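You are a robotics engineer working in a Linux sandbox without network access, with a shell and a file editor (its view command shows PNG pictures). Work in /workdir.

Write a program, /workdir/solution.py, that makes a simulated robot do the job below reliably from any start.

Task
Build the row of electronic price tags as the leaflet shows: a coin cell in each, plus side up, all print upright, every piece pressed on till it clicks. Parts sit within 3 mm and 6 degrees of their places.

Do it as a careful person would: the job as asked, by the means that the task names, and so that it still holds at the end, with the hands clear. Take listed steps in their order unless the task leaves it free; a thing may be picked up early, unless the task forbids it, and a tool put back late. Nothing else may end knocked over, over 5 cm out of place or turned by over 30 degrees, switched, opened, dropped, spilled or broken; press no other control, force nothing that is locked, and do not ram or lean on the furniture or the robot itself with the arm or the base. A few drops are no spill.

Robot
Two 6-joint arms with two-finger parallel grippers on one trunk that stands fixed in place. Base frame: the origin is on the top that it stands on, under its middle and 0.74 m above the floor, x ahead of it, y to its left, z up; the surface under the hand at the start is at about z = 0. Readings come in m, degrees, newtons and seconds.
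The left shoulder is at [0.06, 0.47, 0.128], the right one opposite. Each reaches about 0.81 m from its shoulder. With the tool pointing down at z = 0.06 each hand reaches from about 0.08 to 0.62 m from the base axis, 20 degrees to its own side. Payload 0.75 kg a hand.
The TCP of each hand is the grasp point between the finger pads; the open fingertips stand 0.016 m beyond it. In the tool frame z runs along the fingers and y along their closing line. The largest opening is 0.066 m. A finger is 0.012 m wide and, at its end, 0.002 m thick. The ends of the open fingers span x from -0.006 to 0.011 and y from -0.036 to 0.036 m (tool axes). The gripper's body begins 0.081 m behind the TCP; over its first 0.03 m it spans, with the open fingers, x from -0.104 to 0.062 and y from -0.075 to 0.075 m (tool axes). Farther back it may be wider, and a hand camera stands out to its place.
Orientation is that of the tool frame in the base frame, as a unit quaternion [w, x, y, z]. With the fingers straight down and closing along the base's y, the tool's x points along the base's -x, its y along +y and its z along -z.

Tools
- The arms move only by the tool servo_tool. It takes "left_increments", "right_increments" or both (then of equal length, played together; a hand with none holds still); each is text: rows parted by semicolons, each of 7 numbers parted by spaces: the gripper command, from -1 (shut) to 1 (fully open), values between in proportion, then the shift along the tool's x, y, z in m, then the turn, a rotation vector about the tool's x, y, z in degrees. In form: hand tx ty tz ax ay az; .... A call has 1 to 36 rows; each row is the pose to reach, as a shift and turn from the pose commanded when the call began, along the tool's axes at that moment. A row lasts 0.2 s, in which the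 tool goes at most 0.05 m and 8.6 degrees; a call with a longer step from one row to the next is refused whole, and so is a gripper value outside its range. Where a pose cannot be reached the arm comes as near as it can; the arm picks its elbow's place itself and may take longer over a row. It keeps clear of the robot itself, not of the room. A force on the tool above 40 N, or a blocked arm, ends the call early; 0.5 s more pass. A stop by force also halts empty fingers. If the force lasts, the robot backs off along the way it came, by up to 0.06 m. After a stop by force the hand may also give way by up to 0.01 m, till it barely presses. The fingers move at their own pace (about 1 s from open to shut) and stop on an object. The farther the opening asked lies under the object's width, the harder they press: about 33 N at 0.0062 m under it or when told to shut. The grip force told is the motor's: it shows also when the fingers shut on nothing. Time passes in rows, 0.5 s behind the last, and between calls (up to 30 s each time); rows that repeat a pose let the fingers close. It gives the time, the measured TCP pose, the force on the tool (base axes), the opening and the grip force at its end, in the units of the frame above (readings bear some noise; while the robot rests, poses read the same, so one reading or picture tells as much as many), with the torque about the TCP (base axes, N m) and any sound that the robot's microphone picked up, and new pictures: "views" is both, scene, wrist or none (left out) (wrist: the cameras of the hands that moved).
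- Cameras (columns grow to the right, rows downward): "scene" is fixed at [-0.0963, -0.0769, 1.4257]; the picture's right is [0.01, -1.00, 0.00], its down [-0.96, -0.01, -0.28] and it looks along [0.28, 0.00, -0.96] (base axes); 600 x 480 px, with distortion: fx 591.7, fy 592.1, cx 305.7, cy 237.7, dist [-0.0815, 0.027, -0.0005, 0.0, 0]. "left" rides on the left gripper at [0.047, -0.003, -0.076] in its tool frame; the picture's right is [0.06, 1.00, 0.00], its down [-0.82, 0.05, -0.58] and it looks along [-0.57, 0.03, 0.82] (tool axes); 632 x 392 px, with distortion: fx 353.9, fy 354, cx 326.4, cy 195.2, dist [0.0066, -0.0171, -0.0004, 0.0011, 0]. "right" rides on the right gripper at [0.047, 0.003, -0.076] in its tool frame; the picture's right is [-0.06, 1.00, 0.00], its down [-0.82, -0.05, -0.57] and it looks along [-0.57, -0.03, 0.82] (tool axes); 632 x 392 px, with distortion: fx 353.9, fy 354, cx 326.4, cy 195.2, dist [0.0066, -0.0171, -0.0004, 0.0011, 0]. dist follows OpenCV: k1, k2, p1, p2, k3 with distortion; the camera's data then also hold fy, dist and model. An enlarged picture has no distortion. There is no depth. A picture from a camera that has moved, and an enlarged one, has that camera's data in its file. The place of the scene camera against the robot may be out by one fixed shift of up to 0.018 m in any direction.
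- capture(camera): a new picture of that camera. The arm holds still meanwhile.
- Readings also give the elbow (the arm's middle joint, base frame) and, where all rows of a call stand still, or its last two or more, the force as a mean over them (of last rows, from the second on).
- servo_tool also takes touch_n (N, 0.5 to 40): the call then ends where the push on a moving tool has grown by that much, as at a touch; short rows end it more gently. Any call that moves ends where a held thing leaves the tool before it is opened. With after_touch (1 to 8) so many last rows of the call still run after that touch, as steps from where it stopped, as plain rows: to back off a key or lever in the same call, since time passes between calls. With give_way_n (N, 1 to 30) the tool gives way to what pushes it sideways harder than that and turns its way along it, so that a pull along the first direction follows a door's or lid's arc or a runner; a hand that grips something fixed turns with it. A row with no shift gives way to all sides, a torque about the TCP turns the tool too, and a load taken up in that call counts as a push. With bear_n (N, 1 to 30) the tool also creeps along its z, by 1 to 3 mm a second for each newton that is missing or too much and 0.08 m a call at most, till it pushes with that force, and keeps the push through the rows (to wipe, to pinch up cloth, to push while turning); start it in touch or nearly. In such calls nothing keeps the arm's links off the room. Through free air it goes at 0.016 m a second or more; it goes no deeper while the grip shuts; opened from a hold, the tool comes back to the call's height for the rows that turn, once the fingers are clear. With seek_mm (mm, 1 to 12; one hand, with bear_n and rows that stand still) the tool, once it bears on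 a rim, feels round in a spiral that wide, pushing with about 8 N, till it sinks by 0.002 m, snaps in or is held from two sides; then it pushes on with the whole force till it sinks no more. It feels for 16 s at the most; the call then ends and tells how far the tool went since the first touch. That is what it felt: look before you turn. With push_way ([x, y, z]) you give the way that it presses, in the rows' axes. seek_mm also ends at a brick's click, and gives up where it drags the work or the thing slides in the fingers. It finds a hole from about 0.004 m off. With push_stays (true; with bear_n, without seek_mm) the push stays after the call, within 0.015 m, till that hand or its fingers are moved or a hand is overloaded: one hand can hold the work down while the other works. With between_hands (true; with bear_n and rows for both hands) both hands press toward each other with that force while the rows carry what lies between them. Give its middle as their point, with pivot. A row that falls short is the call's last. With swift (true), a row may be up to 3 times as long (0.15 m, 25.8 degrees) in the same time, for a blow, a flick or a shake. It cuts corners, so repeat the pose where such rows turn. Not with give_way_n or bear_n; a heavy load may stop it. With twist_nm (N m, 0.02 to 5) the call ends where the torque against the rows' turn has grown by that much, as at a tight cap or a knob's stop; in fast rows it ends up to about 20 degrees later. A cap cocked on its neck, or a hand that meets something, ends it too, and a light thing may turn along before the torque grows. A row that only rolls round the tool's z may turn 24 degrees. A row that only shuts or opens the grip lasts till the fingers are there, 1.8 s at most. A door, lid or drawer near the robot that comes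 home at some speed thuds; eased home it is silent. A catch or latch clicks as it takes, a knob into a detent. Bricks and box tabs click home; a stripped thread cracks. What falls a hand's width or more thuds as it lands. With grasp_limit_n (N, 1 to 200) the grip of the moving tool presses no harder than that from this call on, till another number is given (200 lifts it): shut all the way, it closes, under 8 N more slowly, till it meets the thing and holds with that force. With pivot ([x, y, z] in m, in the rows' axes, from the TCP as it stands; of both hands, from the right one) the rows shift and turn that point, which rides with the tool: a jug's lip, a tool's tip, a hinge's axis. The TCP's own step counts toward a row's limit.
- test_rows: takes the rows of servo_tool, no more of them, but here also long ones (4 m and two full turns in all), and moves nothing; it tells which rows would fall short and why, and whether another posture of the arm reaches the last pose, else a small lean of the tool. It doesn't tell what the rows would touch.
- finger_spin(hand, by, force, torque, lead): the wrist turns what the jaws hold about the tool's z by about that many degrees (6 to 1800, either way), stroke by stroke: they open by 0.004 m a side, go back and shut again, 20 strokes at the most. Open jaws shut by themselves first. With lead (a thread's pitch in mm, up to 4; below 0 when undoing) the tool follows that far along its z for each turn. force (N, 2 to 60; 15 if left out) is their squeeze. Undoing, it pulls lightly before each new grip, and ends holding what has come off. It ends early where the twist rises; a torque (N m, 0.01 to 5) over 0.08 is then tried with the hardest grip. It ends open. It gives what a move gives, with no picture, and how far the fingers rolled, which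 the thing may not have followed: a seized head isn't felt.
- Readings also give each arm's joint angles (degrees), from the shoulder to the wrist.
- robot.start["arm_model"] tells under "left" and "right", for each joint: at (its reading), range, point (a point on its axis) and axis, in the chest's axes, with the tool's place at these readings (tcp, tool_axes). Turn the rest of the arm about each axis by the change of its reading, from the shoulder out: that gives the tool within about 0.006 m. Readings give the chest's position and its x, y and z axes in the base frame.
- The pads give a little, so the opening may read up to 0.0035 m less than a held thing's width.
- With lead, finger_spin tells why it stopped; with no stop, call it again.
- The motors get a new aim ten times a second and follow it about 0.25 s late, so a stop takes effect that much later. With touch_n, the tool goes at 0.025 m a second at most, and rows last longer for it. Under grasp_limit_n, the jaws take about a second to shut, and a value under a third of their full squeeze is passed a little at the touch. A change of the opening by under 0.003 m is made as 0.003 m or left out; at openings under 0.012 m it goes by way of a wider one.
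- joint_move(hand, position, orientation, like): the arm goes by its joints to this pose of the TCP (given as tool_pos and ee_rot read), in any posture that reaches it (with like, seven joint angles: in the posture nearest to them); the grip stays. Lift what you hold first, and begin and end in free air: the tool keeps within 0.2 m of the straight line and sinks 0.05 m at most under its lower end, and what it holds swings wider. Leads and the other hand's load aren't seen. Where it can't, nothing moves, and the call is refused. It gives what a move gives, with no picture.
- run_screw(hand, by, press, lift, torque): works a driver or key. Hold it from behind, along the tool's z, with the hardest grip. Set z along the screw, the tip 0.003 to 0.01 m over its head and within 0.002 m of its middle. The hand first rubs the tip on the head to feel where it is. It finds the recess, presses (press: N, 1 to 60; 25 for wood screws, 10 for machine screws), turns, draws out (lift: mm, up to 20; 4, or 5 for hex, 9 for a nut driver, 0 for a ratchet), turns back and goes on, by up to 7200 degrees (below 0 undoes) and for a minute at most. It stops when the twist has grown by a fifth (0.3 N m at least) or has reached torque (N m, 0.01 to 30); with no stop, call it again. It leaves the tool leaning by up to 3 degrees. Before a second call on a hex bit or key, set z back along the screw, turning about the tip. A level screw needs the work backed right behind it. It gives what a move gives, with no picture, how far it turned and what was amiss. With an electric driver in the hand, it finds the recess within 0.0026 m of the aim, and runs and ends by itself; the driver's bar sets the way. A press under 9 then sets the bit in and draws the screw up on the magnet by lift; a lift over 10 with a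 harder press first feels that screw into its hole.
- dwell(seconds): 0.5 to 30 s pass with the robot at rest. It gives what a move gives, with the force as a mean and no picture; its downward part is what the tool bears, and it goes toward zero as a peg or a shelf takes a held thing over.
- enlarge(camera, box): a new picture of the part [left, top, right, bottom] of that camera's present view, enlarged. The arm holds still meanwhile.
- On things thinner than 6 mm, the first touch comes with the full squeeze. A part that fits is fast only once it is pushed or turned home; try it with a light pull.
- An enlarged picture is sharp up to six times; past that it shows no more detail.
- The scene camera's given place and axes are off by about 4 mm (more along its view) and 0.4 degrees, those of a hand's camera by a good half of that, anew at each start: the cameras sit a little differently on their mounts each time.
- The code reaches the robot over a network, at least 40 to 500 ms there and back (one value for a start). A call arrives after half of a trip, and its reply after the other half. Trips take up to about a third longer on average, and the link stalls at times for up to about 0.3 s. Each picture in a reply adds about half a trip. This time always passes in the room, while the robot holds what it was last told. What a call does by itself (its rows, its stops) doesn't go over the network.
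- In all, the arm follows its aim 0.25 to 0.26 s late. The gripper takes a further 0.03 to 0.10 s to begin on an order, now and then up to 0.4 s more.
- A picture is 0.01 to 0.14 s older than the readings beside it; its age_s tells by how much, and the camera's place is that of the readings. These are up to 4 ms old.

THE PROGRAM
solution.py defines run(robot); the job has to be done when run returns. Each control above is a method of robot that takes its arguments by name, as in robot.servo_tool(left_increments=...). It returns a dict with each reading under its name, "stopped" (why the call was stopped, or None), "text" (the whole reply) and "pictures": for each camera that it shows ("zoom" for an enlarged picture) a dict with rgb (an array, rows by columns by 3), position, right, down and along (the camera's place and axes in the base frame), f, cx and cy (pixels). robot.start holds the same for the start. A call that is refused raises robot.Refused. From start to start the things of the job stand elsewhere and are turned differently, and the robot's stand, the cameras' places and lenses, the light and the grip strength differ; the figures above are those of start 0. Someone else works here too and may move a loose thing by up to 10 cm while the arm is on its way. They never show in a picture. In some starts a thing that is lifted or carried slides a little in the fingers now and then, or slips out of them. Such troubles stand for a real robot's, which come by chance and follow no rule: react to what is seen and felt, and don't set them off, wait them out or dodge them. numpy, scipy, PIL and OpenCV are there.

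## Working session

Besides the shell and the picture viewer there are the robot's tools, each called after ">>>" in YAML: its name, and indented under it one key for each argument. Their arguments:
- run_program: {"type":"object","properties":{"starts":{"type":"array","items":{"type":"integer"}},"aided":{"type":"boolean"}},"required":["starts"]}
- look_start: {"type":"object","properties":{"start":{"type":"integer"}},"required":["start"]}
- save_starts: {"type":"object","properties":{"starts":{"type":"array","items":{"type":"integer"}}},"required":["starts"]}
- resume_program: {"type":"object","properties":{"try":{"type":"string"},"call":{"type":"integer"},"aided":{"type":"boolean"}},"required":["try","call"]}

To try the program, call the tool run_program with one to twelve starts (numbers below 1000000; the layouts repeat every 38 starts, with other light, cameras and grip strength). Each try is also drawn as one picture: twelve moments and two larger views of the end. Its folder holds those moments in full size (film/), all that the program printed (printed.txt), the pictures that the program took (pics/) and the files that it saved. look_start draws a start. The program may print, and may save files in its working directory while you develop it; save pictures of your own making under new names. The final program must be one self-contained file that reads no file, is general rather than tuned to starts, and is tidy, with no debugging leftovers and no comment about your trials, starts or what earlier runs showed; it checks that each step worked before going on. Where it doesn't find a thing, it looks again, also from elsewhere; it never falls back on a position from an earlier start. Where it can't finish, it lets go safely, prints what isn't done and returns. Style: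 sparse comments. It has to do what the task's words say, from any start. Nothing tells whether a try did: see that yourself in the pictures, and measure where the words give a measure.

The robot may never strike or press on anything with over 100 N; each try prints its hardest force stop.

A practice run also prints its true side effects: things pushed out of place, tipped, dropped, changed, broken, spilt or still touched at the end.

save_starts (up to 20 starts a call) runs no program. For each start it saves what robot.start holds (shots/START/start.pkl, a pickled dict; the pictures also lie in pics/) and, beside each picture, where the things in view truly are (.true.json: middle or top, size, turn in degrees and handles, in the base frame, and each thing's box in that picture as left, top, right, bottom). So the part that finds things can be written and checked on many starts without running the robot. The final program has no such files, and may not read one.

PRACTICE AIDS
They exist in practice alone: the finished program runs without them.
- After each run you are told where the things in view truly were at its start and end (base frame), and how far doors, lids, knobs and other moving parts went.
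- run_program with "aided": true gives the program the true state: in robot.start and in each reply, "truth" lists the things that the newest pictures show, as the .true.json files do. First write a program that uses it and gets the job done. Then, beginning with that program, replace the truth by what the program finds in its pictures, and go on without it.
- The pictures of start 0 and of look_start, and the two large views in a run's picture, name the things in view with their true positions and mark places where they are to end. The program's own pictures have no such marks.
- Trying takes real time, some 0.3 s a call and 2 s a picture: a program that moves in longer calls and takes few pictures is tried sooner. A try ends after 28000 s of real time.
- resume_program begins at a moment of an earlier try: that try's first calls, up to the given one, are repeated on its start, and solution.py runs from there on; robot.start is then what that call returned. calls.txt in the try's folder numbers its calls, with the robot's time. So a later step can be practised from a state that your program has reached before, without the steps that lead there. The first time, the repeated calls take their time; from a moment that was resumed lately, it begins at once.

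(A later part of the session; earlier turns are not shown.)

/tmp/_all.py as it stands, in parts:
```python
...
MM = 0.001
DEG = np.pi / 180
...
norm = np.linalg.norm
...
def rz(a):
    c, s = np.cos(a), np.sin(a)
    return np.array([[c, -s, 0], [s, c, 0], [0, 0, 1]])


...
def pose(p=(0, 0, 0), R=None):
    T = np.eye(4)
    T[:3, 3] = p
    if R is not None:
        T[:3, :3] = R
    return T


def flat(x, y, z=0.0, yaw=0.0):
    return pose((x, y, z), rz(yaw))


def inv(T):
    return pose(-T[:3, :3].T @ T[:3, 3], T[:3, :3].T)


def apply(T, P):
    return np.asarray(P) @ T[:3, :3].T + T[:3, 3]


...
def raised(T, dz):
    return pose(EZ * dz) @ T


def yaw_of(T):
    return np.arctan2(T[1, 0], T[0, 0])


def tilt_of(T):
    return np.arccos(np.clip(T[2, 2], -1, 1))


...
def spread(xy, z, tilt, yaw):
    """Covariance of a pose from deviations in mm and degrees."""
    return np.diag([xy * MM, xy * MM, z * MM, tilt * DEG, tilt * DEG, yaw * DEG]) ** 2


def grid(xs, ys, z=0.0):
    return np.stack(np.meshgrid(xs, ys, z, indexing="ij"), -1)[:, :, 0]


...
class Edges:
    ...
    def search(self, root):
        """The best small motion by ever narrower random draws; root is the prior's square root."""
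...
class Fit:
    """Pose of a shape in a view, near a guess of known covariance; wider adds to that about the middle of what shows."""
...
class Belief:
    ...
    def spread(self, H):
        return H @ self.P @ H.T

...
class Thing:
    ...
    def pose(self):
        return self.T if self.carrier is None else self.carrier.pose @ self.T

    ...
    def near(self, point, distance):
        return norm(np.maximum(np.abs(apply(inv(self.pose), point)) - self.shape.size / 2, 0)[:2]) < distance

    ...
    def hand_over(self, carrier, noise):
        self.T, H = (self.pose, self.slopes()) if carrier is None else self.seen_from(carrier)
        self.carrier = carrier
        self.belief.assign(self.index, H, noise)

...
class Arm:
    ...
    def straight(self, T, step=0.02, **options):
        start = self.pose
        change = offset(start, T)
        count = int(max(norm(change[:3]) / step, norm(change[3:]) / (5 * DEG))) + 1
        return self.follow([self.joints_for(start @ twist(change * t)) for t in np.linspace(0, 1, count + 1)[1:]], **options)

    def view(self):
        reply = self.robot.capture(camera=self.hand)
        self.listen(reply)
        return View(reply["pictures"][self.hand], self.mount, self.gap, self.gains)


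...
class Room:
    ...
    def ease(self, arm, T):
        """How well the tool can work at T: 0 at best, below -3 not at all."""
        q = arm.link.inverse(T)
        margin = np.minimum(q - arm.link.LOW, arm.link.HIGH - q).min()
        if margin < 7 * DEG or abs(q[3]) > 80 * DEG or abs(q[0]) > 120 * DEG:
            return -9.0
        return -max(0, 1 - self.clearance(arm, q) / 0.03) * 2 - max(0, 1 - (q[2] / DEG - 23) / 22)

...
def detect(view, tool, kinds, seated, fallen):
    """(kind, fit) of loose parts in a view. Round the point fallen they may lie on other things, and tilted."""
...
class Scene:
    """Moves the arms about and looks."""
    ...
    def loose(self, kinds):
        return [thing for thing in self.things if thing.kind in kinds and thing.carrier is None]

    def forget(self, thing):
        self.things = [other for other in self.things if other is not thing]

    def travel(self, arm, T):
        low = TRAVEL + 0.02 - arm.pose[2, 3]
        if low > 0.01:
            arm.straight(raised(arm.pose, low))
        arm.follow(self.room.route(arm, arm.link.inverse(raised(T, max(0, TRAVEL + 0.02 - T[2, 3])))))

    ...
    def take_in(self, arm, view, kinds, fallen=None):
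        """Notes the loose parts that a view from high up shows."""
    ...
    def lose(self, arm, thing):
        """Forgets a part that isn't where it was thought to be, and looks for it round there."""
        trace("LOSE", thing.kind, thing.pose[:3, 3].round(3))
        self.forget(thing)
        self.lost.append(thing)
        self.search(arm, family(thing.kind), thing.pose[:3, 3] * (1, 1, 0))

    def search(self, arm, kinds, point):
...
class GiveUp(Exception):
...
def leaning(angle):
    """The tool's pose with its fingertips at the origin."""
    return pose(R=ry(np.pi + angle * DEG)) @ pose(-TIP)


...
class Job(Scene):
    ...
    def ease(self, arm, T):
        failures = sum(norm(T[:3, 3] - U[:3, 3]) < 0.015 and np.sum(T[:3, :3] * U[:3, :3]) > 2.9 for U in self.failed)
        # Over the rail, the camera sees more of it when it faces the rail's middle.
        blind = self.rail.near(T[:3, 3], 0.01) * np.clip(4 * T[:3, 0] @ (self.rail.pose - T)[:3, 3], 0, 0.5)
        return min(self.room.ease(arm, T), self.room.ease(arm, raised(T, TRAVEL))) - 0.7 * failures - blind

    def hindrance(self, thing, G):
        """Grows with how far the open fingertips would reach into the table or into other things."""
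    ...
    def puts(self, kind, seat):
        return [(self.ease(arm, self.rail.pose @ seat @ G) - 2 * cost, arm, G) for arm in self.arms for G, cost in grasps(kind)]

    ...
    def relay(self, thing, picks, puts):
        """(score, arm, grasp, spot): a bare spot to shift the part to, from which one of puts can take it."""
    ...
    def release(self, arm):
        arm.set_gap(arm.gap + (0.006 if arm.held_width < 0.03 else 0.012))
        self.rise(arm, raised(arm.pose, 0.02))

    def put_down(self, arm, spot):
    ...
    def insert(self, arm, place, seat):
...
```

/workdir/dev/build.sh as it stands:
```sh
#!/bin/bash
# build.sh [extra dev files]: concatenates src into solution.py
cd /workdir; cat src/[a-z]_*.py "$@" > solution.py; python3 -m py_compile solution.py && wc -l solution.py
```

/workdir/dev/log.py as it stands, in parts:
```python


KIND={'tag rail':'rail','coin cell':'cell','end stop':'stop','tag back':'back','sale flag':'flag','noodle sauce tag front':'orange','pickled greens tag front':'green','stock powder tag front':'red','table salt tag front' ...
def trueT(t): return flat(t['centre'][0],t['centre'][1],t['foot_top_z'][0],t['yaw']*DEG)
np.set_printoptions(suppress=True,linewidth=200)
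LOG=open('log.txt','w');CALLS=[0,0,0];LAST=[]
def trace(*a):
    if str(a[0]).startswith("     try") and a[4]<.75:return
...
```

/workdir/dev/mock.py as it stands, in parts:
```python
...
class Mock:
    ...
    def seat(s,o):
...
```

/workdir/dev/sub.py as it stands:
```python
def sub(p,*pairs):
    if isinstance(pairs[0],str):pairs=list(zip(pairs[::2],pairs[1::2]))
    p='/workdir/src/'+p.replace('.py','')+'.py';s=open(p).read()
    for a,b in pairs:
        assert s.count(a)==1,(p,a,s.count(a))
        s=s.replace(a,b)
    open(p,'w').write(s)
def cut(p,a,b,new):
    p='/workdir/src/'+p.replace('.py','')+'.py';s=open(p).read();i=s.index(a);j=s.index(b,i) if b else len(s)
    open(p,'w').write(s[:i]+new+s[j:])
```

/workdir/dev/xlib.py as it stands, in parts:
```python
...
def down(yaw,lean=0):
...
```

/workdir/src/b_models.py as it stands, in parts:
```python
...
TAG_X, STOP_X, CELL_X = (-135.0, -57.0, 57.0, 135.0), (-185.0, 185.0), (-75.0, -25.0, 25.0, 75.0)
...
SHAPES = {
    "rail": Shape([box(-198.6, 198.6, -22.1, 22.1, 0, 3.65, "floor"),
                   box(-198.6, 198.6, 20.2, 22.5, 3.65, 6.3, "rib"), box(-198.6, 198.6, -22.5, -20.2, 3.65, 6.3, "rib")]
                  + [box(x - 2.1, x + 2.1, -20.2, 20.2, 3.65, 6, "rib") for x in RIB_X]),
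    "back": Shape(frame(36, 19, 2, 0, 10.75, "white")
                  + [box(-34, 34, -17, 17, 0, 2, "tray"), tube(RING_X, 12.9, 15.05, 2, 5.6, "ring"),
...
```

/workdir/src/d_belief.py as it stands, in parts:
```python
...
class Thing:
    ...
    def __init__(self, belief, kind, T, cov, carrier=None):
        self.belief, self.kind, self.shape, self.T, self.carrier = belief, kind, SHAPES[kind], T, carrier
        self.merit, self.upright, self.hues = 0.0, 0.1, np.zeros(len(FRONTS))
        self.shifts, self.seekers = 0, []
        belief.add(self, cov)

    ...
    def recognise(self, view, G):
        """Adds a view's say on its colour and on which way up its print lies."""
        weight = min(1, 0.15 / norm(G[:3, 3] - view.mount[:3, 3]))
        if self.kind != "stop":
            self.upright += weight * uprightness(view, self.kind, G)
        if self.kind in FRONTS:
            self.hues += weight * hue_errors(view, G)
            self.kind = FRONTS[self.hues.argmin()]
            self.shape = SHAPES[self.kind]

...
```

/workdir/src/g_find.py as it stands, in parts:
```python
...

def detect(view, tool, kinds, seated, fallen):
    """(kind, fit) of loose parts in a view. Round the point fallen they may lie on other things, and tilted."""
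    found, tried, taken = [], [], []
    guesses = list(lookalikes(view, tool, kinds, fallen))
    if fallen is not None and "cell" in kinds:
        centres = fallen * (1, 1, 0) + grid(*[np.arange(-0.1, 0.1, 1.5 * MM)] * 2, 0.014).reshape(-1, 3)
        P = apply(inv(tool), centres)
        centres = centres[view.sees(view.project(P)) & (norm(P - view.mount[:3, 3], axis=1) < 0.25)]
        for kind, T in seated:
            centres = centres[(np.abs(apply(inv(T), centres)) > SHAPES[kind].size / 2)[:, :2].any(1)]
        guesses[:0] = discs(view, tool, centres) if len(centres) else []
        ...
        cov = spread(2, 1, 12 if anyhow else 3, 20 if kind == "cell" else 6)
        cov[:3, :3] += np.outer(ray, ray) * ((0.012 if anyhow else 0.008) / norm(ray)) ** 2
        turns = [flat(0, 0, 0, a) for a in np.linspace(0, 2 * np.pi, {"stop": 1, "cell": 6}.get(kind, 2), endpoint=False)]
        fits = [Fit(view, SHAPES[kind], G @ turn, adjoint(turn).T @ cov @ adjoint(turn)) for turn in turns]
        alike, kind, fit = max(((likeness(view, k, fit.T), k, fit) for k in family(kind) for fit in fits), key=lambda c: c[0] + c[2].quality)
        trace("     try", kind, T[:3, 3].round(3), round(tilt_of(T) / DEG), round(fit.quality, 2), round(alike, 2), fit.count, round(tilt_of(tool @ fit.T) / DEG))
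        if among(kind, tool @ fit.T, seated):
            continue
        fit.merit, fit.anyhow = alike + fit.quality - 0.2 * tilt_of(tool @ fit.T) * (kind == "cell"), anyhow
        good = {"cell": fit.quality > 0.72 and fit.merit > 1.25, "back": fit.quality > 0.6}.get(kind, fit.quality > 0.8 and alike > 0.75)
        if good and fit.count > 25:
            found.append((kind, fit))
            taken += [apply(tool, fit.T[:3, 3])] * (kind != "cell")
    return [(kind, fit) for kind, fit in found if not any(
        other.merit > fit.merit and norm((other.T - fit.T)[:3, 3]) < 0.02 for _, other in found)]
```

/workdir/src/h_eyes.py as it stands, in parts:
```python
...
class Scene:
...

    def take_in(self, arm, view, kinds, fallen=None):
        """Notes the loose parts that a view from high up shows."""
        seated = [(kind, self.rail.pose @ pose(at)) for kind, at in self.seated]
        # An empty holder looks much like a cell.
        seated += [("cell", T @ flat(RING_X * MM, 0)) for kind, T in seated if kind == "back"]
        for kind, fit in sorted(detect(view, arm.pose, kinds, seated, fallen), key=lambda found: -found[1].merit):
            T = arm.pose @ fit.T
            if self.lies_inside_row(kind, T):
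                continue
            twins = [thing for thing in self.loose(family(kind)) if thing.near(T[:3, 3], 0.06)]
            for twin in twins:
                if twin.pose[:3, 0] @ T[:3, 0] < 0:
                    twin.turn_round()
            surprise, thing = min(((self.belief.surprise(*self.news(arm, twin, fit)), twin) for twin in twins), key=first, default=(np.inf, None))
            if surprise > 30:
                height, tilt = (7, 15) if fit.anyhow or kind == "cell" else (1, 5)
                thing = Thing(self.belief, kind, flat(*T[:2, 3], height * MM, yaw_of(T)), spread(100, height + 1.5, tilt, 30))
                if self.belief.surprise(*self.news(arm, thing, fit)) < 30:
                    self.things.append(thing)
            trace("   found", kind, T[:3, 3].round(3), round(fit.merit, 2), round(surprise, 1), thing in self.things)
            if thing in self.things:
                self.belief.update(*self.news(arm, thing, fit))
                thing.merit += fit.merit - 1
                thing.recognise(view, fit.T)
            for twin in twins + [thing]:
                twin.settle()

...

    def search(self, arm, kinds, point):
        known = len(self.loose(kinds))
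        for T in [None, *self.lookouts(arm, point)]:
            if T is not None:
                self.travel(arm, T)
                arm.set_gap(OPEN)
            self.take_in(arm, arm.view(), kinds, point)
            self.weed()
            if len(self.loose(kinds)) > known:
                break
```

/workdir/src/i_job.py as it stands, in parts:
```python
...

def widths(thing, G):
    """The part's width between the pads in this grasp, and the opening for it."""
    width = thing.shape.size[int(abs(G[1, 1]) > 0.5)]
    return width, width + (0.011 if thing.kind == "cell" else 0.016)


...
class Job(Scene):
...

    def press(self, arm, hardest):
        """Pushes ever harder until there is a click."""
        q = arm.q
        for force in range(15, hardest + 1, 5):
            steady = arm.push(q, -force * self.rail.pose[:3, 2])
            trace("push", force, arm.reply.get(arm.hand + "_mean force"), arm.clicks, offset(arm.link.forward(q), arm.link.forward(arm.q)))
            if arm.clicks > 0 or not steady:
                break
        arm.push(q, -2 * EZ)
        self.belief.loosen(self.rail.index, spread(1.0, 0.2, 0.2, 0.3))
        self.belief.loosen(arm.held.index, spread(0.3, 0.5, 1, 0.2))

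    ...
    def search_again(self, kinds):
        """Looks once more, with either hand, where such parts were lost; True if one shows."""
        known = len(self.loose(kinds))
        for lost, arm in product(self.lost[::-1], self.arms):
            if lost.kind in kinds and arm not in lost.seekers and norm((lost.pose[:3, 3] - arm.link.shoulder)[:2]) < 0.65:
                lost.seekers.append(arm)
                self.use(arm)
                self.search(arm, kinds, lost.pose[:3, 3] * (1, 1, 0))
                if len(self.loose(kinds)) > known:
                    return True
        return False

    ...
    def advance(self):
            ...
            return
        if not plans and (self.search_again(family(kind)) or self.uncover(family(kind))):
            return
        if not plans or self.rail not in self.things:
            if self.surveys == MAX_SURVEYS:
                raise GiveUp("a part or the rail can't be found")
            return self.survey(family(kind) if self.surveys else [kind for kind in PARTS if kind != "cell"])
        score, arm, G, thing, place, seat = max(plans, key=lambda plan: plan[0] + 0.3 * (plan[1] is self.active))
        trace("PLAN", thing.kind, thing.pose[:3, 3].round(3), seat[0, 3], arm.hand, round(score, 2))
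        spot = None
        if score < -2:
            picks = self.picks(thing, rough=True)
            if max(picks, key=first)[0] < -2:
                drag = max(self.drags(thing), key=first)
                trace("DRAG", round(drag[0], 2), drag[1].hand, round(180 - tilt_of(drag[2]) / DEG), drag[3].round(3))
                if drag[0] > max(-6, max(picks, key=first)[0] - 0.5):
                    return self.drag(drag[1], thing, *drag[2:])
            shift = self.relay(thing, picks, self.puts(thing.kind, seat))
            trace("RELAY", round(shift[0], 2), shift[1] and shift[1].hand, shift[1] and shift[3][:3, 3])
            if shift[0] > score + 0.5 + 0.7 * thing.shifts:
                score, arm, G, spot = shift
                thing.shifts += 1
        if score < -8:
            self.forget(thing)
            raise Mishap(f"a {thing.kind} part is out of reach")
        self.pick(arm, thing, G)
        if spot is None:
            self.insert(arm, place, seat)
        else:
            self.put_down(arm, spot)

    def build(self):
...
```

```bash
cd /workdir/dev; cat > _e.py <<'E'
from sub import *
sub('d_belief','''        self.belief, self.kind, self.shape, self.T, self.carrier = belief, kind, SHAPES[kind], T, carrier
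''','''        self.belief, self.shape, self.T, self.carrier = belief, SHAPES[kind], T, carrier
        self.kind, self.face_down = ("cell", True) if kind == "blank" else (kind, False)
''','''        if self.kind != "stop":
''','''        if self.kind != "stop" and not self.face_down:
''')
sub('g_find','''def detect(view, tool, kinds, seated, fallen):
    """(kind, fit) of loose parts in a view. Round the point fallen they may lie on other things, and tilted."""
''','''def detect(view, tool, kinds, seated, fallen, blanks=False):
    """(kind, fit) of loose parts in a view. Round the point fallen they may lie on other things, and tilted.

    With blanks, a disc that shows no plus sign counts as a cell that lies face down.
    """
''','''        fit.merit, fit.anyhow = alike + fit.quality - 0.2 * tilt_of(tool @ fit.T) * (kind == "cell"), anyhow
''','''        merit = alike + fit.quality - 0.2 * tilt_of(tool @ fit.T) * (kind == "cell")
''','''"cell": fit.quality > 0.72 and fit.merit > 1.25,''','''"cell": fit.quality > 0.72 and merit > 1.25,''',
'''        if good and fit.count > 25:
            found.append((kind, fit))
            taken += [apply(tool, fit.T[:3, 3])] * (kind != "cell")
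''','''        if blanks and kind == "cell" and not good:
            kind, fit = "blank", Fit(view, SHAPES["blank"], G, cov)
            merit, good = 0.25 + fit.quality - 0.5 * tilt_of(tool @ fit.T), fit.quality > 0.82 and fit.count > 45
        if good and fit.count > 25:
            fit.merit, fit.anyhow = merit, anyhow
            found.append((kind, fit))
            taken += [apply(tool, fit.T[:3, 3])] * (kind not in ("cell", "blank"))
''')
sub('h_eyes','''    def take_in(self, arm, view, kinds, fallen=None):''','''    def take_in(self, arm, view, kinds, fallen, blanks=False):''',
'''kinds, seated, fallen), key''','''kinds, seated, fallen, blanks), key''',
'''    def search(self, arm, kinds, point):''','''    def search(self, arm, kinds, point, blanks=False):''',
'''arm.view(), kinds, point)''','''arm.view(), kinds, point, blanks)''')
sub('i_job','''def widths(thing, G):''','''def slanting_grasps():
    """Grasps for a cell that is to be turned over, with the fingertips' low corners at its middle."""
    return [flat(0, 0, 3.7 * MM, yaw) @ flat(-3.5 * MM, 0) @ leaning(35) for yaw in np.arange(12) * 30 * DEG]


def widths(thing, G):''',
'''    def press(self, arm, hardest):''','''    def tip_over(self, arm):
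        """Turns the held cell past its edge, by leaning the hand far the other way, and lets it tip onto bare table."""
        thing, crowding, G = arm.held, self.crowding(arm.held), raised(leaning(-75), 0.05)
        places = arm.link.shoulder * (1, 1, 0) + grid(np.arange(0.06, 0.28, 0.03), -arm.side * np.arange(-0.06, 0.46, 0.03)).reshape(-1, 3)
        spots = [pose(at, rz(yaw)) for at in places if 0.3 < norm(at - arm.link.shoulder) < 0.5 for yaw in np.arange(24) * 15 * DEG]
        spot = max(spots, key=lambda spot: self.ease(arm, raised(spot @ G, 0.03))
                   - 50 * sum(crowding(spot @ flat(x, 0)) for x in (0.03, 0, -0.06, -0.12)))
        self.target = raised(spot @ G, 0.03)
        trace("TIP", spot[:3, 3].round(3), round(yaw_of(spot) / DEG), round(self.ease(arm, self.target), 2))
        self.travel(arm, self.target)
        arm.straight(spot @ G)
        thing.hand_over(None, spread(2, 2, 4, 4))
        arm.held = None
        self.release(arm)
        self.lose(arm, thing)

    def press(self, arm, hardest):''',
'''lost.pose[:3, 3] * (1, 1, 0))
''','''lost.pose[:3, 3] * (1, 1, 0), blanks=sum(other.face_down for other in self.lost) < 5)
''',
'''        trace("PLAN", thing.kind, thing.pose[:3, 3].round(3), seat[0, 3], arm.hand, round(score, 2))
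        spot = None
''','''        spot, onward = None, self.puts(thing.kind, seat)
        if thing.face_down:
            ways = [(self.ease(arm, thing.pose @ G) - self.hindrance(thing, G), arm, G) for arm in self.arms for G in slanting_grasps()]
            (score, arm, G), onward = max(ways, key=first), [(0, arm, ways[0][2]) for arm in self.arms]
        trace("PLAN", thing.kind, thing.pose[:3, 3].round(3), seat[0, 3], arm.hand, round(score, 2), "FACE DOWN" * thing.face_down)
''','''self.relay(thing, picks, self.puts(thing.kind, seat))''','''self.relay(thing, picks, onward)''',
'''        if spot is None:
            self.insert(arm, place, seat)
        else:
            self.put_down(arm, spot)
''','''        if spot is not None:
            self.put_down(arm, spot)
        elif thing.face_down:
            self.tip_over(arm)
        else:
            self.insert(arm, place, seat)
''')
E
python3 _e.py
cat > fault4.py <<'E'


# dev only: turns one cell over again and again
_FR=np.random.default_rng();_N=[0]
STEPS=STEPS[1:2];TAG_X_=TAG_X
def _ins(s,arm,place,seat):
    thing=arm.held
    for o in s.loose(['cell']):s.forget(o)
    for _ in range(3000):
        spot=flat(_FR.uniform(.12,.42),-arm.side*_FR.uniform(-.4,.05),0.001,_FR.uniform(0,6.3))
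        if s.room.ease(arm,spot@inv(thing.T))>-1 and s.crowding(thing)(spot)<.025:break
    s.put_down(arm,spot);thing.face_down=True
Job.insert=_ins
Job.search_tags=lambda s:False
_weed=Scene.weed
def _wd(s):
    _weed(s)
    for o in s.loose(['cell']):
        if s.lost and o.pose[2,3]>.008 and s.stand.near(o.pose[:3,3],.0):s.forget(o)
Scene.weed=_wd
_tip=Job.tip_over
def _tp(s,arm):
    if _N[0]==6:raise GiveUp('flips done')
    _N[0]+=1;s.lost=[o for o in s.lost if not o.face_down];_tip(s,arm)
Job.tip_over=_tp
_lose=Scene.search
def _ls(s,arm,kinds,point,blanks=False):
    _lose(s,arm,kinds,point,blanks)
    trace('AFTER',blanks,*['%s %s t%d'%(KIND[t['name']],np.round(t['centre'],3),t['tilt']) for t in LAST if KIND.get(t['name']) in kinds and t['centre'][2]<.014])
Scene.search=_ls
E
./build.sh dev/fault4.py dev/log.py dev/rec.py
```

```text
2016 solution.py
```

>>> run_program:
  starts: [118,126]
  aided: true

```text
start 118: the program ran to its end; ended at 1063 s after 529 calls; force stops 0; side effects: none; picture: runs/034_start118/film.png
truly, at the start (base frame, m): tag rail middle [0.346, -0.031, 0.007], turned 89.0 degrees; coin cell middle [0.262, 0.07, 0.016], turned -92.0 degrees; coin cell middle [0.26, 0.02, 0.016], turned -92.0 degrees; coin cell middle [0.259, -0.03, 0.016], turned -92.0 degrees; coin cell middle [0.257, -0.08, 0.016], turned -92.0 degrees; end stop middle [0.228, 0.353, 0.008], turned 179.0 degrees; tag back middle [0.193, 0.195, 0.006], turned -86.0 degrees; noodle sauce tag front middle [0.428, -0.181, 0.006], turned -159.0 degrees; tag back middle [0.414, 0.318, 0.006], turned 116.0 degrees; pickled greens tag front middle [0.23, -0.279, 0.005], turned 6.0 degrees; sale flag middle [0.456, 0.003, 0.008],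 turned 39.0 degrees; tag back middle [0.261, 0.487, 0.006], turned -48.0 degrees; stock powder tag front middle [0.306, -0.45, 0.005], turned 97.0 degrees; tag back middle [0.422, 0.183, 0.007], turned -71.0 degrees; table salt tag front middle [0.228, -0.171, 0.005], turned 98.0 degrees; end stop middle [0.422, -0.345, 0.008], turned -174.0 degrees
truly, at the end (base frame, m): tag rail middle [0.346, -0.031, 0.007], turned 89.0 degrees; coin cell middle [0.098, -0.2, 0.008], turned 77.0 degrees; coin cell middle [0.104, -0.195, 0.003], turned 88.0 degrees; coin cell middle [0.124, 0.125, 0.005], turned -158.0 degrees; coin cell middle [0.103, 0.115, 0.003], turned 75.0 degrees; end stop middle [0.228, 0.353, 0.008], turned 179.0 degrees; tag back middle [0.193, 0.195, 0.006], turned -86.0 degrees; noodle sauce tag front middle [0.428, -0.181, 0.006], turned -159.0 degrees; tag back middle [0.414, 0.318, 0.006], turned 116.0 degrees; pickled greens tag front middle [0.23, -0.279, 0.005], turned 6.0 degrees; sale flag middle [0.456, 0.003, 0.008], turned 39.0 degrees; tag back middle [0.261, 0.487, 0.006], turned -48.0 degrees; stock powder tag front middle [0.306, -0.45, 0.005], turned 97.0 degrees; tag back middle [0.422, 0.183, 0.007], turned -71.0 degrees; table salt tag front middle [0.228, -0.171, 0.005], turned 98.0 degrees; end stop middle [0.422, -0.345, 0.008], turned -174.0 degrees
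Stopped: flips done. Not fitted: cell, cell, cell, cell

start 126: the program ran to its end; ended at 706 s after 389 calls; force stops 24, the hardest at 64 N; side effects: none; picture: runs/034_start126/film.png
truly, at the start (base frame, m): tag rail middle [0.23, -0.04, 0.007], turned -91.0 degrees; coin cell middle [0.12, 0.098, 0.016], turned -95.0 degrees; coin cell middle [0.116, 0.048, 0.016], turned -95.0 degrees; coin cell middle [0.111, -0.002, 0.016], turned -95.0 degrees; coin cell middle [0.107, -0.051, 0.016], turned -95.0 degrees; end stop middle [0.031, 0.179, 0.008], turned 98.0 degrees; tag back middle [0.29, 0.248, 0.006], turned 41.0 degrees; noodle sauce tag front middle [0.219, -0.349, 0.005], turned -131.0 degrees; tag back middle [0.014, 0.276, 0.006], turned 130.0 degrees; pickled greens tag front middle [0.336, -0.529, 0.005], turned -24.0 degrees; sale flag middle [0.215, -0.48, 0.008], turned -33.0 degrees; tag back middle [0.174, 0.241, 0.006], turned -76.0 degrees; stock powder tag front middle [0.089, -0.203, 0.005], turned 172.0 degrees; table salt tag front middle [0.008, -0.304, 0.005], turned -145.0 degrees; end stop middle [0.323, -0.209, 0.008], turned 116.0 degrees; rubber mat middle [0.23, -0.04, 0.002], turned -91.0 degrees
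truly, at the end (base frame, m): tag rail middle [0.23, -0.04, 0.007], turned -91.0 degrees; coin cell middle [0.12, 0.098, 0.016], turned -95.0 degrees; coin cell middle [0.333, -0.391, 0.003], turned 71.0 degrees; coin cell middle [0.111, -0.002, 0.016], turned -95.0 degrees; coin cell middle [0.107, -0.052, 0.016], turned -95.0 degrees; end stop middle [0.031, 0.179, 0.008], turned 98.0 degrees; tag back middle [0.29, 0.248, 0.006], turned 41.0 degrees; noodle sauce tag front middle [0.219, -0.349, 0.005], turned -131.0 degrees; tag back middle [0.014, 0.276, 0.006], turned 130.0 degrees; pickled greens tag front middle [0.336, -0.529, 0.005], turned -24.0 degrees; sale flag middle [0.215, -0.48, 0.008], turned -33.0 degrees; tag back middle [0.174, 0.241, 0.006], turned -76.0 degrees; stock powder tag front middle [0.089, -0.203, 0.005], turned 172.0 degrees; tag back middle [0.318, 0.355, 0.006], turned 166.0 degrees; table salt tag front middle [0.008, -0.304, 0.005], turned -145.0 degrees; end stop middle [0.323, -0.209, 0.008], turned 116.0 degrees
Stopped: too many steps failed; the last: the arm was held up. Not fitted: cell, cell, cell, cell
```

```bash
cd /workdir/runs; for s in 118 126; do grep -E "PLAN|TIP|AFTER|MISHAP|!!|FELT|shut|held \[|RELAY" 034_start$s/log.txt | cut -c1-190 | head -75; echo; done
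```

```text
  34  113 p16 PLAN cell [0.265 0.02  0.015] 0.045 right -0.01 
  42  160 p19 FELT right cell 0.9 [ 45.9   4.  -75.5]
  46  164 p20 shut 0.0228
  48  165 p21 held [ 0.   0.2 -0.3 -0.9 -0.5  0.8]
  55  177 p23 PLAN cell [ 0.133 -0.139 -0.   ] 0.123 right -1.02 FACE DOWN
  63  187 p26 FELT right cell 1.1 [ 46.1   3.8 -76.2]
  70  194 p28 shut 0.0228
  72  196 p29 held [-0.1 -0.4 -0.5 -0.8  0.2  0. ]
  72  196 p29 TIP [ 0.12 -0.2   0.  ] 0 0.0
  78  207 p30 AFTER False
  78  207 p30 PLAN cell [ 0.339 -0.31   0.003] 0.045 right -0.01 
  99  257 p38 AFTER False
  99  257 p38 MISHAP a part wasn't where it had been seen
 117  303 p44 AFTER True
 117  303 p44 PLAN cell [ 0.256 -0.073  0.005] 0.045 right -0.01 
 120  311 p46 AFTER False
 120  311 p46 MISHAP a part wasn't where it had been seen
 120  311 p46 PLAN cell [ 0.261 -0.08   0.01 ] 0.045 right -0.01 
 127  328 p49 FELT right cell 0.3 [ 45.8   4.  -76.6]
 134  336 p51 shut 0.0228
 136  337 p52 held [ 0.1 -0.7 -0.3 -0.7 -0.4  0. ]
 143  352 p54 PLAN cell [ 0.121 -0.079 -0.001] 0.123 right -0.84 FACE DOWN
 151  362 p57 FELT right cell 0.7 [ 45.8   4.  -76.7]
 155  366 p58 shut 0.0228
 157  367 p59 held [-0.  -0.3 -0.1 -0.2 -0.3 -2.6]
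 157  367 p59 TIP [ 0.12 -0.2   0.  ] 0 0.0
 163  379 p60 AFTER False cell [ 0.1   -0.201  0.003] t180 cell [ 0.108 -0.201  0.008] t180
 163  379 p60 PLAN cell [ 0.334 -0.308  0.005] 0.123 right -0.01 
 185  435 p68 AFTER False cell [ 0.1   -0.201  0.003] t180 cell [ 0.108 -0.201  0.008] t180
 185  435 p68 MISHAP a part wasn't where it had been seen
 204  476 p75 AFTER True cell [ 0.1   -0.201  0.003] t180 cell [ 0.108 -0.201  0.008] t180
 208  486 p77 AFTER True cell [ 0.1   -0.201  0.003] t180 cell [ 0.108 -0.201  0.008] t180
 208  486 p77 PLAN cell [ 0.11  -0.198  0.001] 0.123 right -0.84 FACE DOWN
 224  504 p83 shut 0.0228
 226  506 p84 held [-0.2 -1.  -1.7 -0.7  1.4  0.2]
 226  506 p84 TIP [ 0.12 -0.2   0.  ] 0 0.0
 235  524 p86 AFTER False cell [ 0.104 -0.194  0.003] t180 cell [ 0.11  -0.21   0.006] t18
 235  524 p86 PLAN cell [ 0.112 -0.207  0.004] 0.045 right -0.01 
 251  546 p92 shut 0.0228
 253  548 p93 held [-0.1  0.1  0.3  0.7 -0.  -1.1]
 261  558 p95 PLAN cell [ 0.12   0.017 -0.001] 0.123 left -1.09 FACE DOWN
 270  577 p98 FELT left cell 2.1 [ 43.5  -0.9 -74.5]
 274  581 p99 shut 0.0226
 276  583 p100 held [-0.   0.4  0.3 -0.2 -0.2  0.3]
 276  583 p100 TIP [0.12 0.11 0.  ] -15 0.0
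 294  629 p105 AFTER False
 294  629 p105 PLAN cell [ 0.267 -0.034  0.007] -0.147 left -0.01 
 301  642 p108 FELT left cell -0.2 [ 44.5  -0.5 -75.6]
 308  650 p110 shut 0.0228
 310  652 p111 held [-0.   0.1  0.5  0.8  0.8  0.6]
 317  662 p113 PLAN cell [ 0.349  0.224 -0.   ] -0.147 left -0.97 FACE DOWN
 325  672 p116 shut 0.0228
 327  673 p117 held [-0.3 -0.3 -0.1 -1.1  0.3  5. ]
 327  673 p117 TIP [0.12 0.11 0.  ] -15 0.0
 352  735 p124 AFTER False
 356  745 p126 AFTER True
 356  745 p126 PLAN cell [ 0.103  0.114 -0.01 ] -0.147 left -2.39 FACE DOWN
 356  745 p126 RELAY -1.49 left [0.1  0.12 0.  ]
 397  828 p141 AFTER False
 397  828 p141 MISHAP a part wasn't where it had been seen
 397  828 p141 PLAN cell [0.268 0.065 0.004] -0.069 left -0.01 
 404  844 p144 FELT left cell 0.3 [ 45.2  -0.4 -75.1]
 417  857 p148 shut 0.0228
 419  858 p149 held [ 0.   0.1  0.7 -0.8 -0.1  0.5]
 426  867 p151 PLAN cell [0.165 0.081 0.001] -0.147 right -1.23 FACE DOWN
 435  886 p154 FELT right cell 0.2 [ 46.6   4.  -76.8]
 442  892 p156 shut 0.0228
 444  894 p157 held [-0.5 -0.3  0.3 -0.4  0.3 -0. ]
 444  894 p157 TIP [ 0.12 -0.2   0.  ] 0 0.0
 450  907 p158 AFTER False cell [ 0.103 -0.197  0.008] t180 cell [ 0.103 -0.194  0.003] t180 cell [0.124 0.125 0.005] t168 cell [0.103 0.115 0.003] t180
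 450  907 p158 PLAN cell [ 0.344 -0.313  0.004] 0.045 right -0.81 
 473  965 p166 AFTER False cell [ 0.103 -0.197  0.008] t180 cell [ 0.103 -0.194  0.003] t180 cell [0.124 0.125 0.005] t168 cell [0.103 0.115 0.003] t180
 473  965 p166 MISHAP a part wasn't where it had been seen
 493 1012 p173 AFTER True cell [ 0.103 -0.197  0.008] t180 cell [ 0.103 -0.194  0.003] t180 cell [0.124 0.125 0.005] t168 cell [0.103 0.115 0.003] t180
 497 1019 p175 AFTER True cell [ 0.103 -0.197  0.008] t180 cell [ 0.103 -0.194  0.003] t180 cell [0.124 0.125 0.005] t168 cell [0.103 0.115 0.003] t180

  34  113 p16 PLAN cell [0.117 0.05  0.015] 0.123 right -0.01 
  41  154 p19 FELT right cell 2.3 [ 46.1   1.7 -75.8]
  45  158 p20 shut 0.0229
  47  160 p21 held [-0.1 -0.5  0.2 -0.1 -0.2  0.1]
  54  170 p23 PLAN cell [ 0.312 -0.271 -0.001] 0.045 right -1.29 FACE DOWN
  63  187 p26 FELT right cell 0.4 [ 46.    1.3 -77.8]
  67  191 p27 shut 0.0229
  69  193 p28 held [-0.   0.   0.4 -0.2  0.1  0.4]
  69  193 p28 TIP [ 0.33 -0.41  0.  ] -75 0.0
  96  261 p35 AFTER False cell [ 0.332 -0.393  0.003] t180
 100  268 p37 AFTER True cell [ 0.332 -0.393  0.003] t180
 100  268 p37 PLAN cell [ 0.326 -0.394 -0.005] -0.069 right -0.13 FACE DOWN
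 111  283 p42 !! servo_tool stopped in row 5 (right hand): the force on the tool passed its limit at 40 N (the readings are from after the stop); the commanded pose is now the measured one s
 111  283 p42 MISHAP the arm was held up
 112  283 p42 PLAN cell [ 0.327 -0.394 -0.011] 0.123 right -1.16 FACE DOWN
 118  291 p44 !! servo_tool stopped in row 7 (right hand): the force on the tool passed its limit at 49 N (the readings are from after the stop); the commanded pose is now the measured one s
 118  291 p44 MISHAP the arm was held up
 119  292 p44 PLAN cell [ 0.328 -0.393 -0.011] -0.069 right -1.64 FACE DOWN
 127  302 p47 !! servo_tool stopped in row 5 (right hand): the force on the tool passed its limit at 40 N (the readings are from after the stop); the commanded pose is now the measured one s
 127  302 p47 MISHAP the arm was held up
 128  304 p47 PLAN cell [ 0.327 -0.394 -0.012] -0.069 right -1.88 FACE DOWN
 134  312 p49 !! servo_tool stopped in row 8 (right hand): the force on the tool passed its limit at 50 N (the readings are from after the stop); the commanded pose is now the measured one s
 134  312 p49 MISHAP the arm was held up
 135  312 p49 PLAN cell [ 0.328 -0.394 -0.012] -0.069 right -2.63 FACE DOWN
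 135  312 p49 RELAY -1.46 right [ 0.32 -0.4   0.  ]
 145  327 p53 !! servo_tool stopped in row 9 (right hand): the force on the tool passed its limit at 41 N (the readings are from after the stop); the commanded pose is now the measured one s
 145  327 p53 MISHAP the arm was held up
 146  328 p53 PLAN cell [ 0.328 -0.393 -0.012] 0.045 right -2.73 FACE DOWN
 146  328 p53 RELAY -1.78 right [ 0.32 -0.4   0.  ]
 152  337 p55 !! servo_tool stopped in row 6 (right hand): the force on the tool passed its limit at 55 N (the readings are from after the stop); the commanded pose is now the measured one s
 154  339 p56 FELT right cell 9.3 [ 46.6   1.3 -78. ]
 162  347 p59 !! servo_tool stopped in row 9 (right hand): the force on the tool passed its limit at 41 N (the readings are from after the stop); the commanded pose is now the measured one s
 162  347 p59 MISHAP the arm was held up
 163  348 p59 PLAN cell [ 0.329 -0.393 -0.012] -0.069 right -2.83 FACE DOWN
 163  348 p59 RELAY -1.78 right [ 0.32 -0.4   0.  ]
 171  366 p62 FELT right cell 8.9 [ 46.3   1.2 -78.2]
 174  370 p63 FELT right cell 4.1 [ 47.7   1.2 -82.2]
 177  374 p64 FELT right cell 2.1 [ 48.2   1.3 -84.7]
 200  397 p71 MISHAP the hand didn't get to its grasp
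 200  397 p71 PLAN cell [ 0.33  -0.393 -0.01 ] 0.123 right -2.12 FACE DOWN
 200  397 p71 RELAY -2.0 right [ 0.32 -0.4   0.  ]
 207  414 p73 !! servo_tool stopped in row 5 (right hand): the force on the tool passed its limit at 61 N (the readings are from after the stop); the commanded pose is now the measured one s
 207  414 p73 MISHAP the arm was held up
 208  416 p73 PLAN cell [ 0.33  -0.393 -0.01 ] -0.069 right -2.79 FACE DOWN
 208  416 p73 RELAY -2.0 right [ 0.32 -0.4   0.  ]
 214  425 p75 !! servo_tool stopped in row 6 (right hand): the force on the tool passed its limit at 64 N (the readings are from after the stop); the commanded pose is now the measured one s
 214  425 p75 MISHAP the arm was held up
 215  426 p75 PLAN cell [ 0.33  -0.393 -0.01 ] -0.069 right -3.15 FACE DOWN
 215  426 p75 RELAY -2.0 right [ 0.32 -0.4   0.  ]
 221  435 p77 !! servo_tool stopped in row 8 (right hand): the force on the tool passed its limit at 40 N (the readings are from after the stop); the commanded pose is now the measured one s
 221  435 p77 MISHAP the arm was held up
 222  436 p77 PLAN cell [ 0.329 -0.393 -0.01 ] -0.069 right -3.27 FACE DOWN
 222  436 p77 RELAY -2.0 right [ 0.32 -0.4   0.  ]
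 237  456 p82 !! servo_tool stopped in row 6 (right hand): the force on the tool passed its limit at 43 N (the readings are from after the stop); the commanded pose is now the measured one s
 237  456 p82 MISHAP the arm was held up
 238  457 p82 PLAN cell [ 0.33  -0.392 -0.01 ] 0.045 right -3.16 FACE DOWN
 238  457 p82 RELAY -2.0 right [ 0.32 -0.4   0.  ]
 245  475 p84 !! servo_tool stopped in row 6 (right hand): the force on the tool passed its limit at 61 N (the readings are from after the stop); the commanded pose is now the measured one s
 245  475 p84 MISHAP the arm was held up
 246  476 p84 PLAN cell [ 0.33  -0.392 -0.01 ] -0.069 right -3.23 FACE DOWN
 246  476 p84 RELAY -2.0 right [ 0.32 -0.4   0.  ]
 252  486 p86 !! servo_tool stopped in row 8 (right hand): the force on the tool passed its limit at 41 N (the readings are from after the stop); the commanded pose is now the measured one s
 252  486 p86 MISHAP the arm was held up
 253  487 p86 PLAN cell [ 0.329 -0.393 -0.01 ] -0.069 right -3.39 FACE DOWN
 253  487 p86 RELAY -2.0 right [ 0.32 -0.4   0.  ]
 263  509 p89 !! servo_tool stopped in row 6 (right hand): the force on the tool passed its limit at 48 N (the readings are from after the stop); the commanded pose is now the measured one s
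 263  509 p89 MISHAP the arm was held up
 264  510 p89 PLAN cell [ 0.33  -0.393 -0.01 ] -0.069 right -3.64 FACE DOWN
 264  510 p89 RELAY -2.0 right [ 0.32 -0.4   0.  ]
 289  540 p98 !! servo_tool stopped in row 6 (right hand): the force on the tool passed its limit at 40 N (the readings are from after the stop); the commanded pose is now the measured one s
 289  540 p98 MISHAP the arm was held up
 290  541 p98 PLAN cell [ 0.33  -0.393 -0.01 ] -0.069 right -3.61 FACE DOWN
 290  541 p98 RELAY -2.0 right [ 0.32 -0.4   0.  ]
 296  557 p100 !! servo_tool stopped in row 8 (right hand): the force on the tool passed its limit at 40 N (the readings are from after the stop); the commanded pose is now the measured one 
 296  557 p100 MISHAP the arm was held up
```

```bash
cd /workdir/dev; cat pz.py; sed -n '/^ 100 /,/^ 119 /p' ../runs/034_start126/log.txt | cut -c1-120 | head -30; python3 pz.py 034_start126:103 034_start126:105 034_start126:108 034_start126:171 034_start126:177 034_start118:212 034_start118:359 034_start118:362 034_start118:365
```

```text
"""zoomed views round the fingertips: pz.py DIR:n ... (r = raw)"""
from lib import *
ims=[];C={}
for a in sys.argv[1:]:
    d,n=a.split(':');raw=n.endswith('r');n=int(n.rstrip('r'))
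    if d not in C:C[d]={s['n']:s for s in steps('/workdir/runs/'+d)}
    S=C[d]
    while 'state' not in S[n]:n+=1
    im=draw(S[n],not raw,2)[100:560,380:940].copy();cv2.putText(im,a,(5,450),0,.7,(255,255,255),2);ims.append(im)
mont(ims,3,'/workdir/dev/m.png',0.9)
 100  268 p37       disc [ 0.326 -0.398  0.014] 0.73 28
 100  268 p37       disc [ 0.327 -0.398  0.014] 0.7 28
 100  268 p37       disc [ 0.327 -0.398  0.014] 0.66 28
 100  268 p37       disc [ 0.326 -0.396  0.014] 0.66 28
 100  268 p37       disc [ 0.327 -0.399  0.014] 0.51 60
 100  268 p37      try cell [ 0.328 -0.396  0.01 ] 28 0.79 0.21 82 29
 100  268 p37      try cell [ 0.326 -0.396  0.01 ] 28 0.83 0.25 75 29
 100  268 p37      try cell [ 0.329 -0.399  0.01 ] 28 0.75 0.22 83 20
 100  268 p37      try cell [ 0.324 -0.397  0.01 ] 28 0.84 0.19 85 20
 100  268 p37    found blank [ 0.326 -0.394 -0.007] 1.04 inf True
 100  268 p37 AFTER True cell [ 0.332 -0.393  0.003] t180
 100  268 p37 PLAN cell [ 0.326 -0.394 -0.005] -0.069 right -0.13 FACE DOWN
 102  273 p38    see cell 0.95 57 [ 2.5 -1.7 -5.9 -5.8 -4.  -0.2] 4
 102  273 p38 pick miss cell [-0.5  1.9 60.2] 2
 104  275 p39    see cell 1.0 48 [ 0.4 -0.3 -6.5 -1.7 -2.4 -0. ] 3
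 104  275 p39 pick miss cell [ 1.2 -0.8 23.5] 0
 106  278 p40    see cell 1.0 48 [ 0.5 -0.3 -1.8 -4.2 -4.6  0. ] 1
 106  278 p40 pick miss cell [0.8 0.2 8.3] 1
 108  279 p41    see cell 1.0 48 [ 0.6 -0.7 -1.1 -2.7 -4.4 -0. ] 1
 108  279 p41 pick miss cell [1.7 0.7 8.4] 1
 110  281 p42    see cell 1.0 48 [ 0.6 -0.4 -1.2 -3.4 -5.9 -0. ] 1
 110  281 p42 pick miss cell [2.3 1.3 8.6] 1
 111  283 p42 !! servo_tool stopped in row 5 (right hand): the force on the tool passed its limit at 40 N (the readings 
 111  283 p42 MISHAP the arm was held up
 112  283 p42 PLAN cell [ 0.327 -0.394 -0.011] 0.123 right -1.16 FACE DOWN
 115  287 p43    see cell 0.98 53 [-0.2  1.3  0.8  5.4 -0.9  0. ] 0
 115  287 p43 pick miss cell [-1.3 -0.1 63.4] 1
 117  289 p44    see cell 1.0 48 [ 0.1 -0.4 -1.3 -5.3 -1.4  0. ] 1
 117  289 p44 pick miss cell [-0.3  1.1 17.7] 1
 118  291 p44 !! servo_tool stopped in row 7 (right hand): the force on the tool passed its limit at 49 N (the readings 
```

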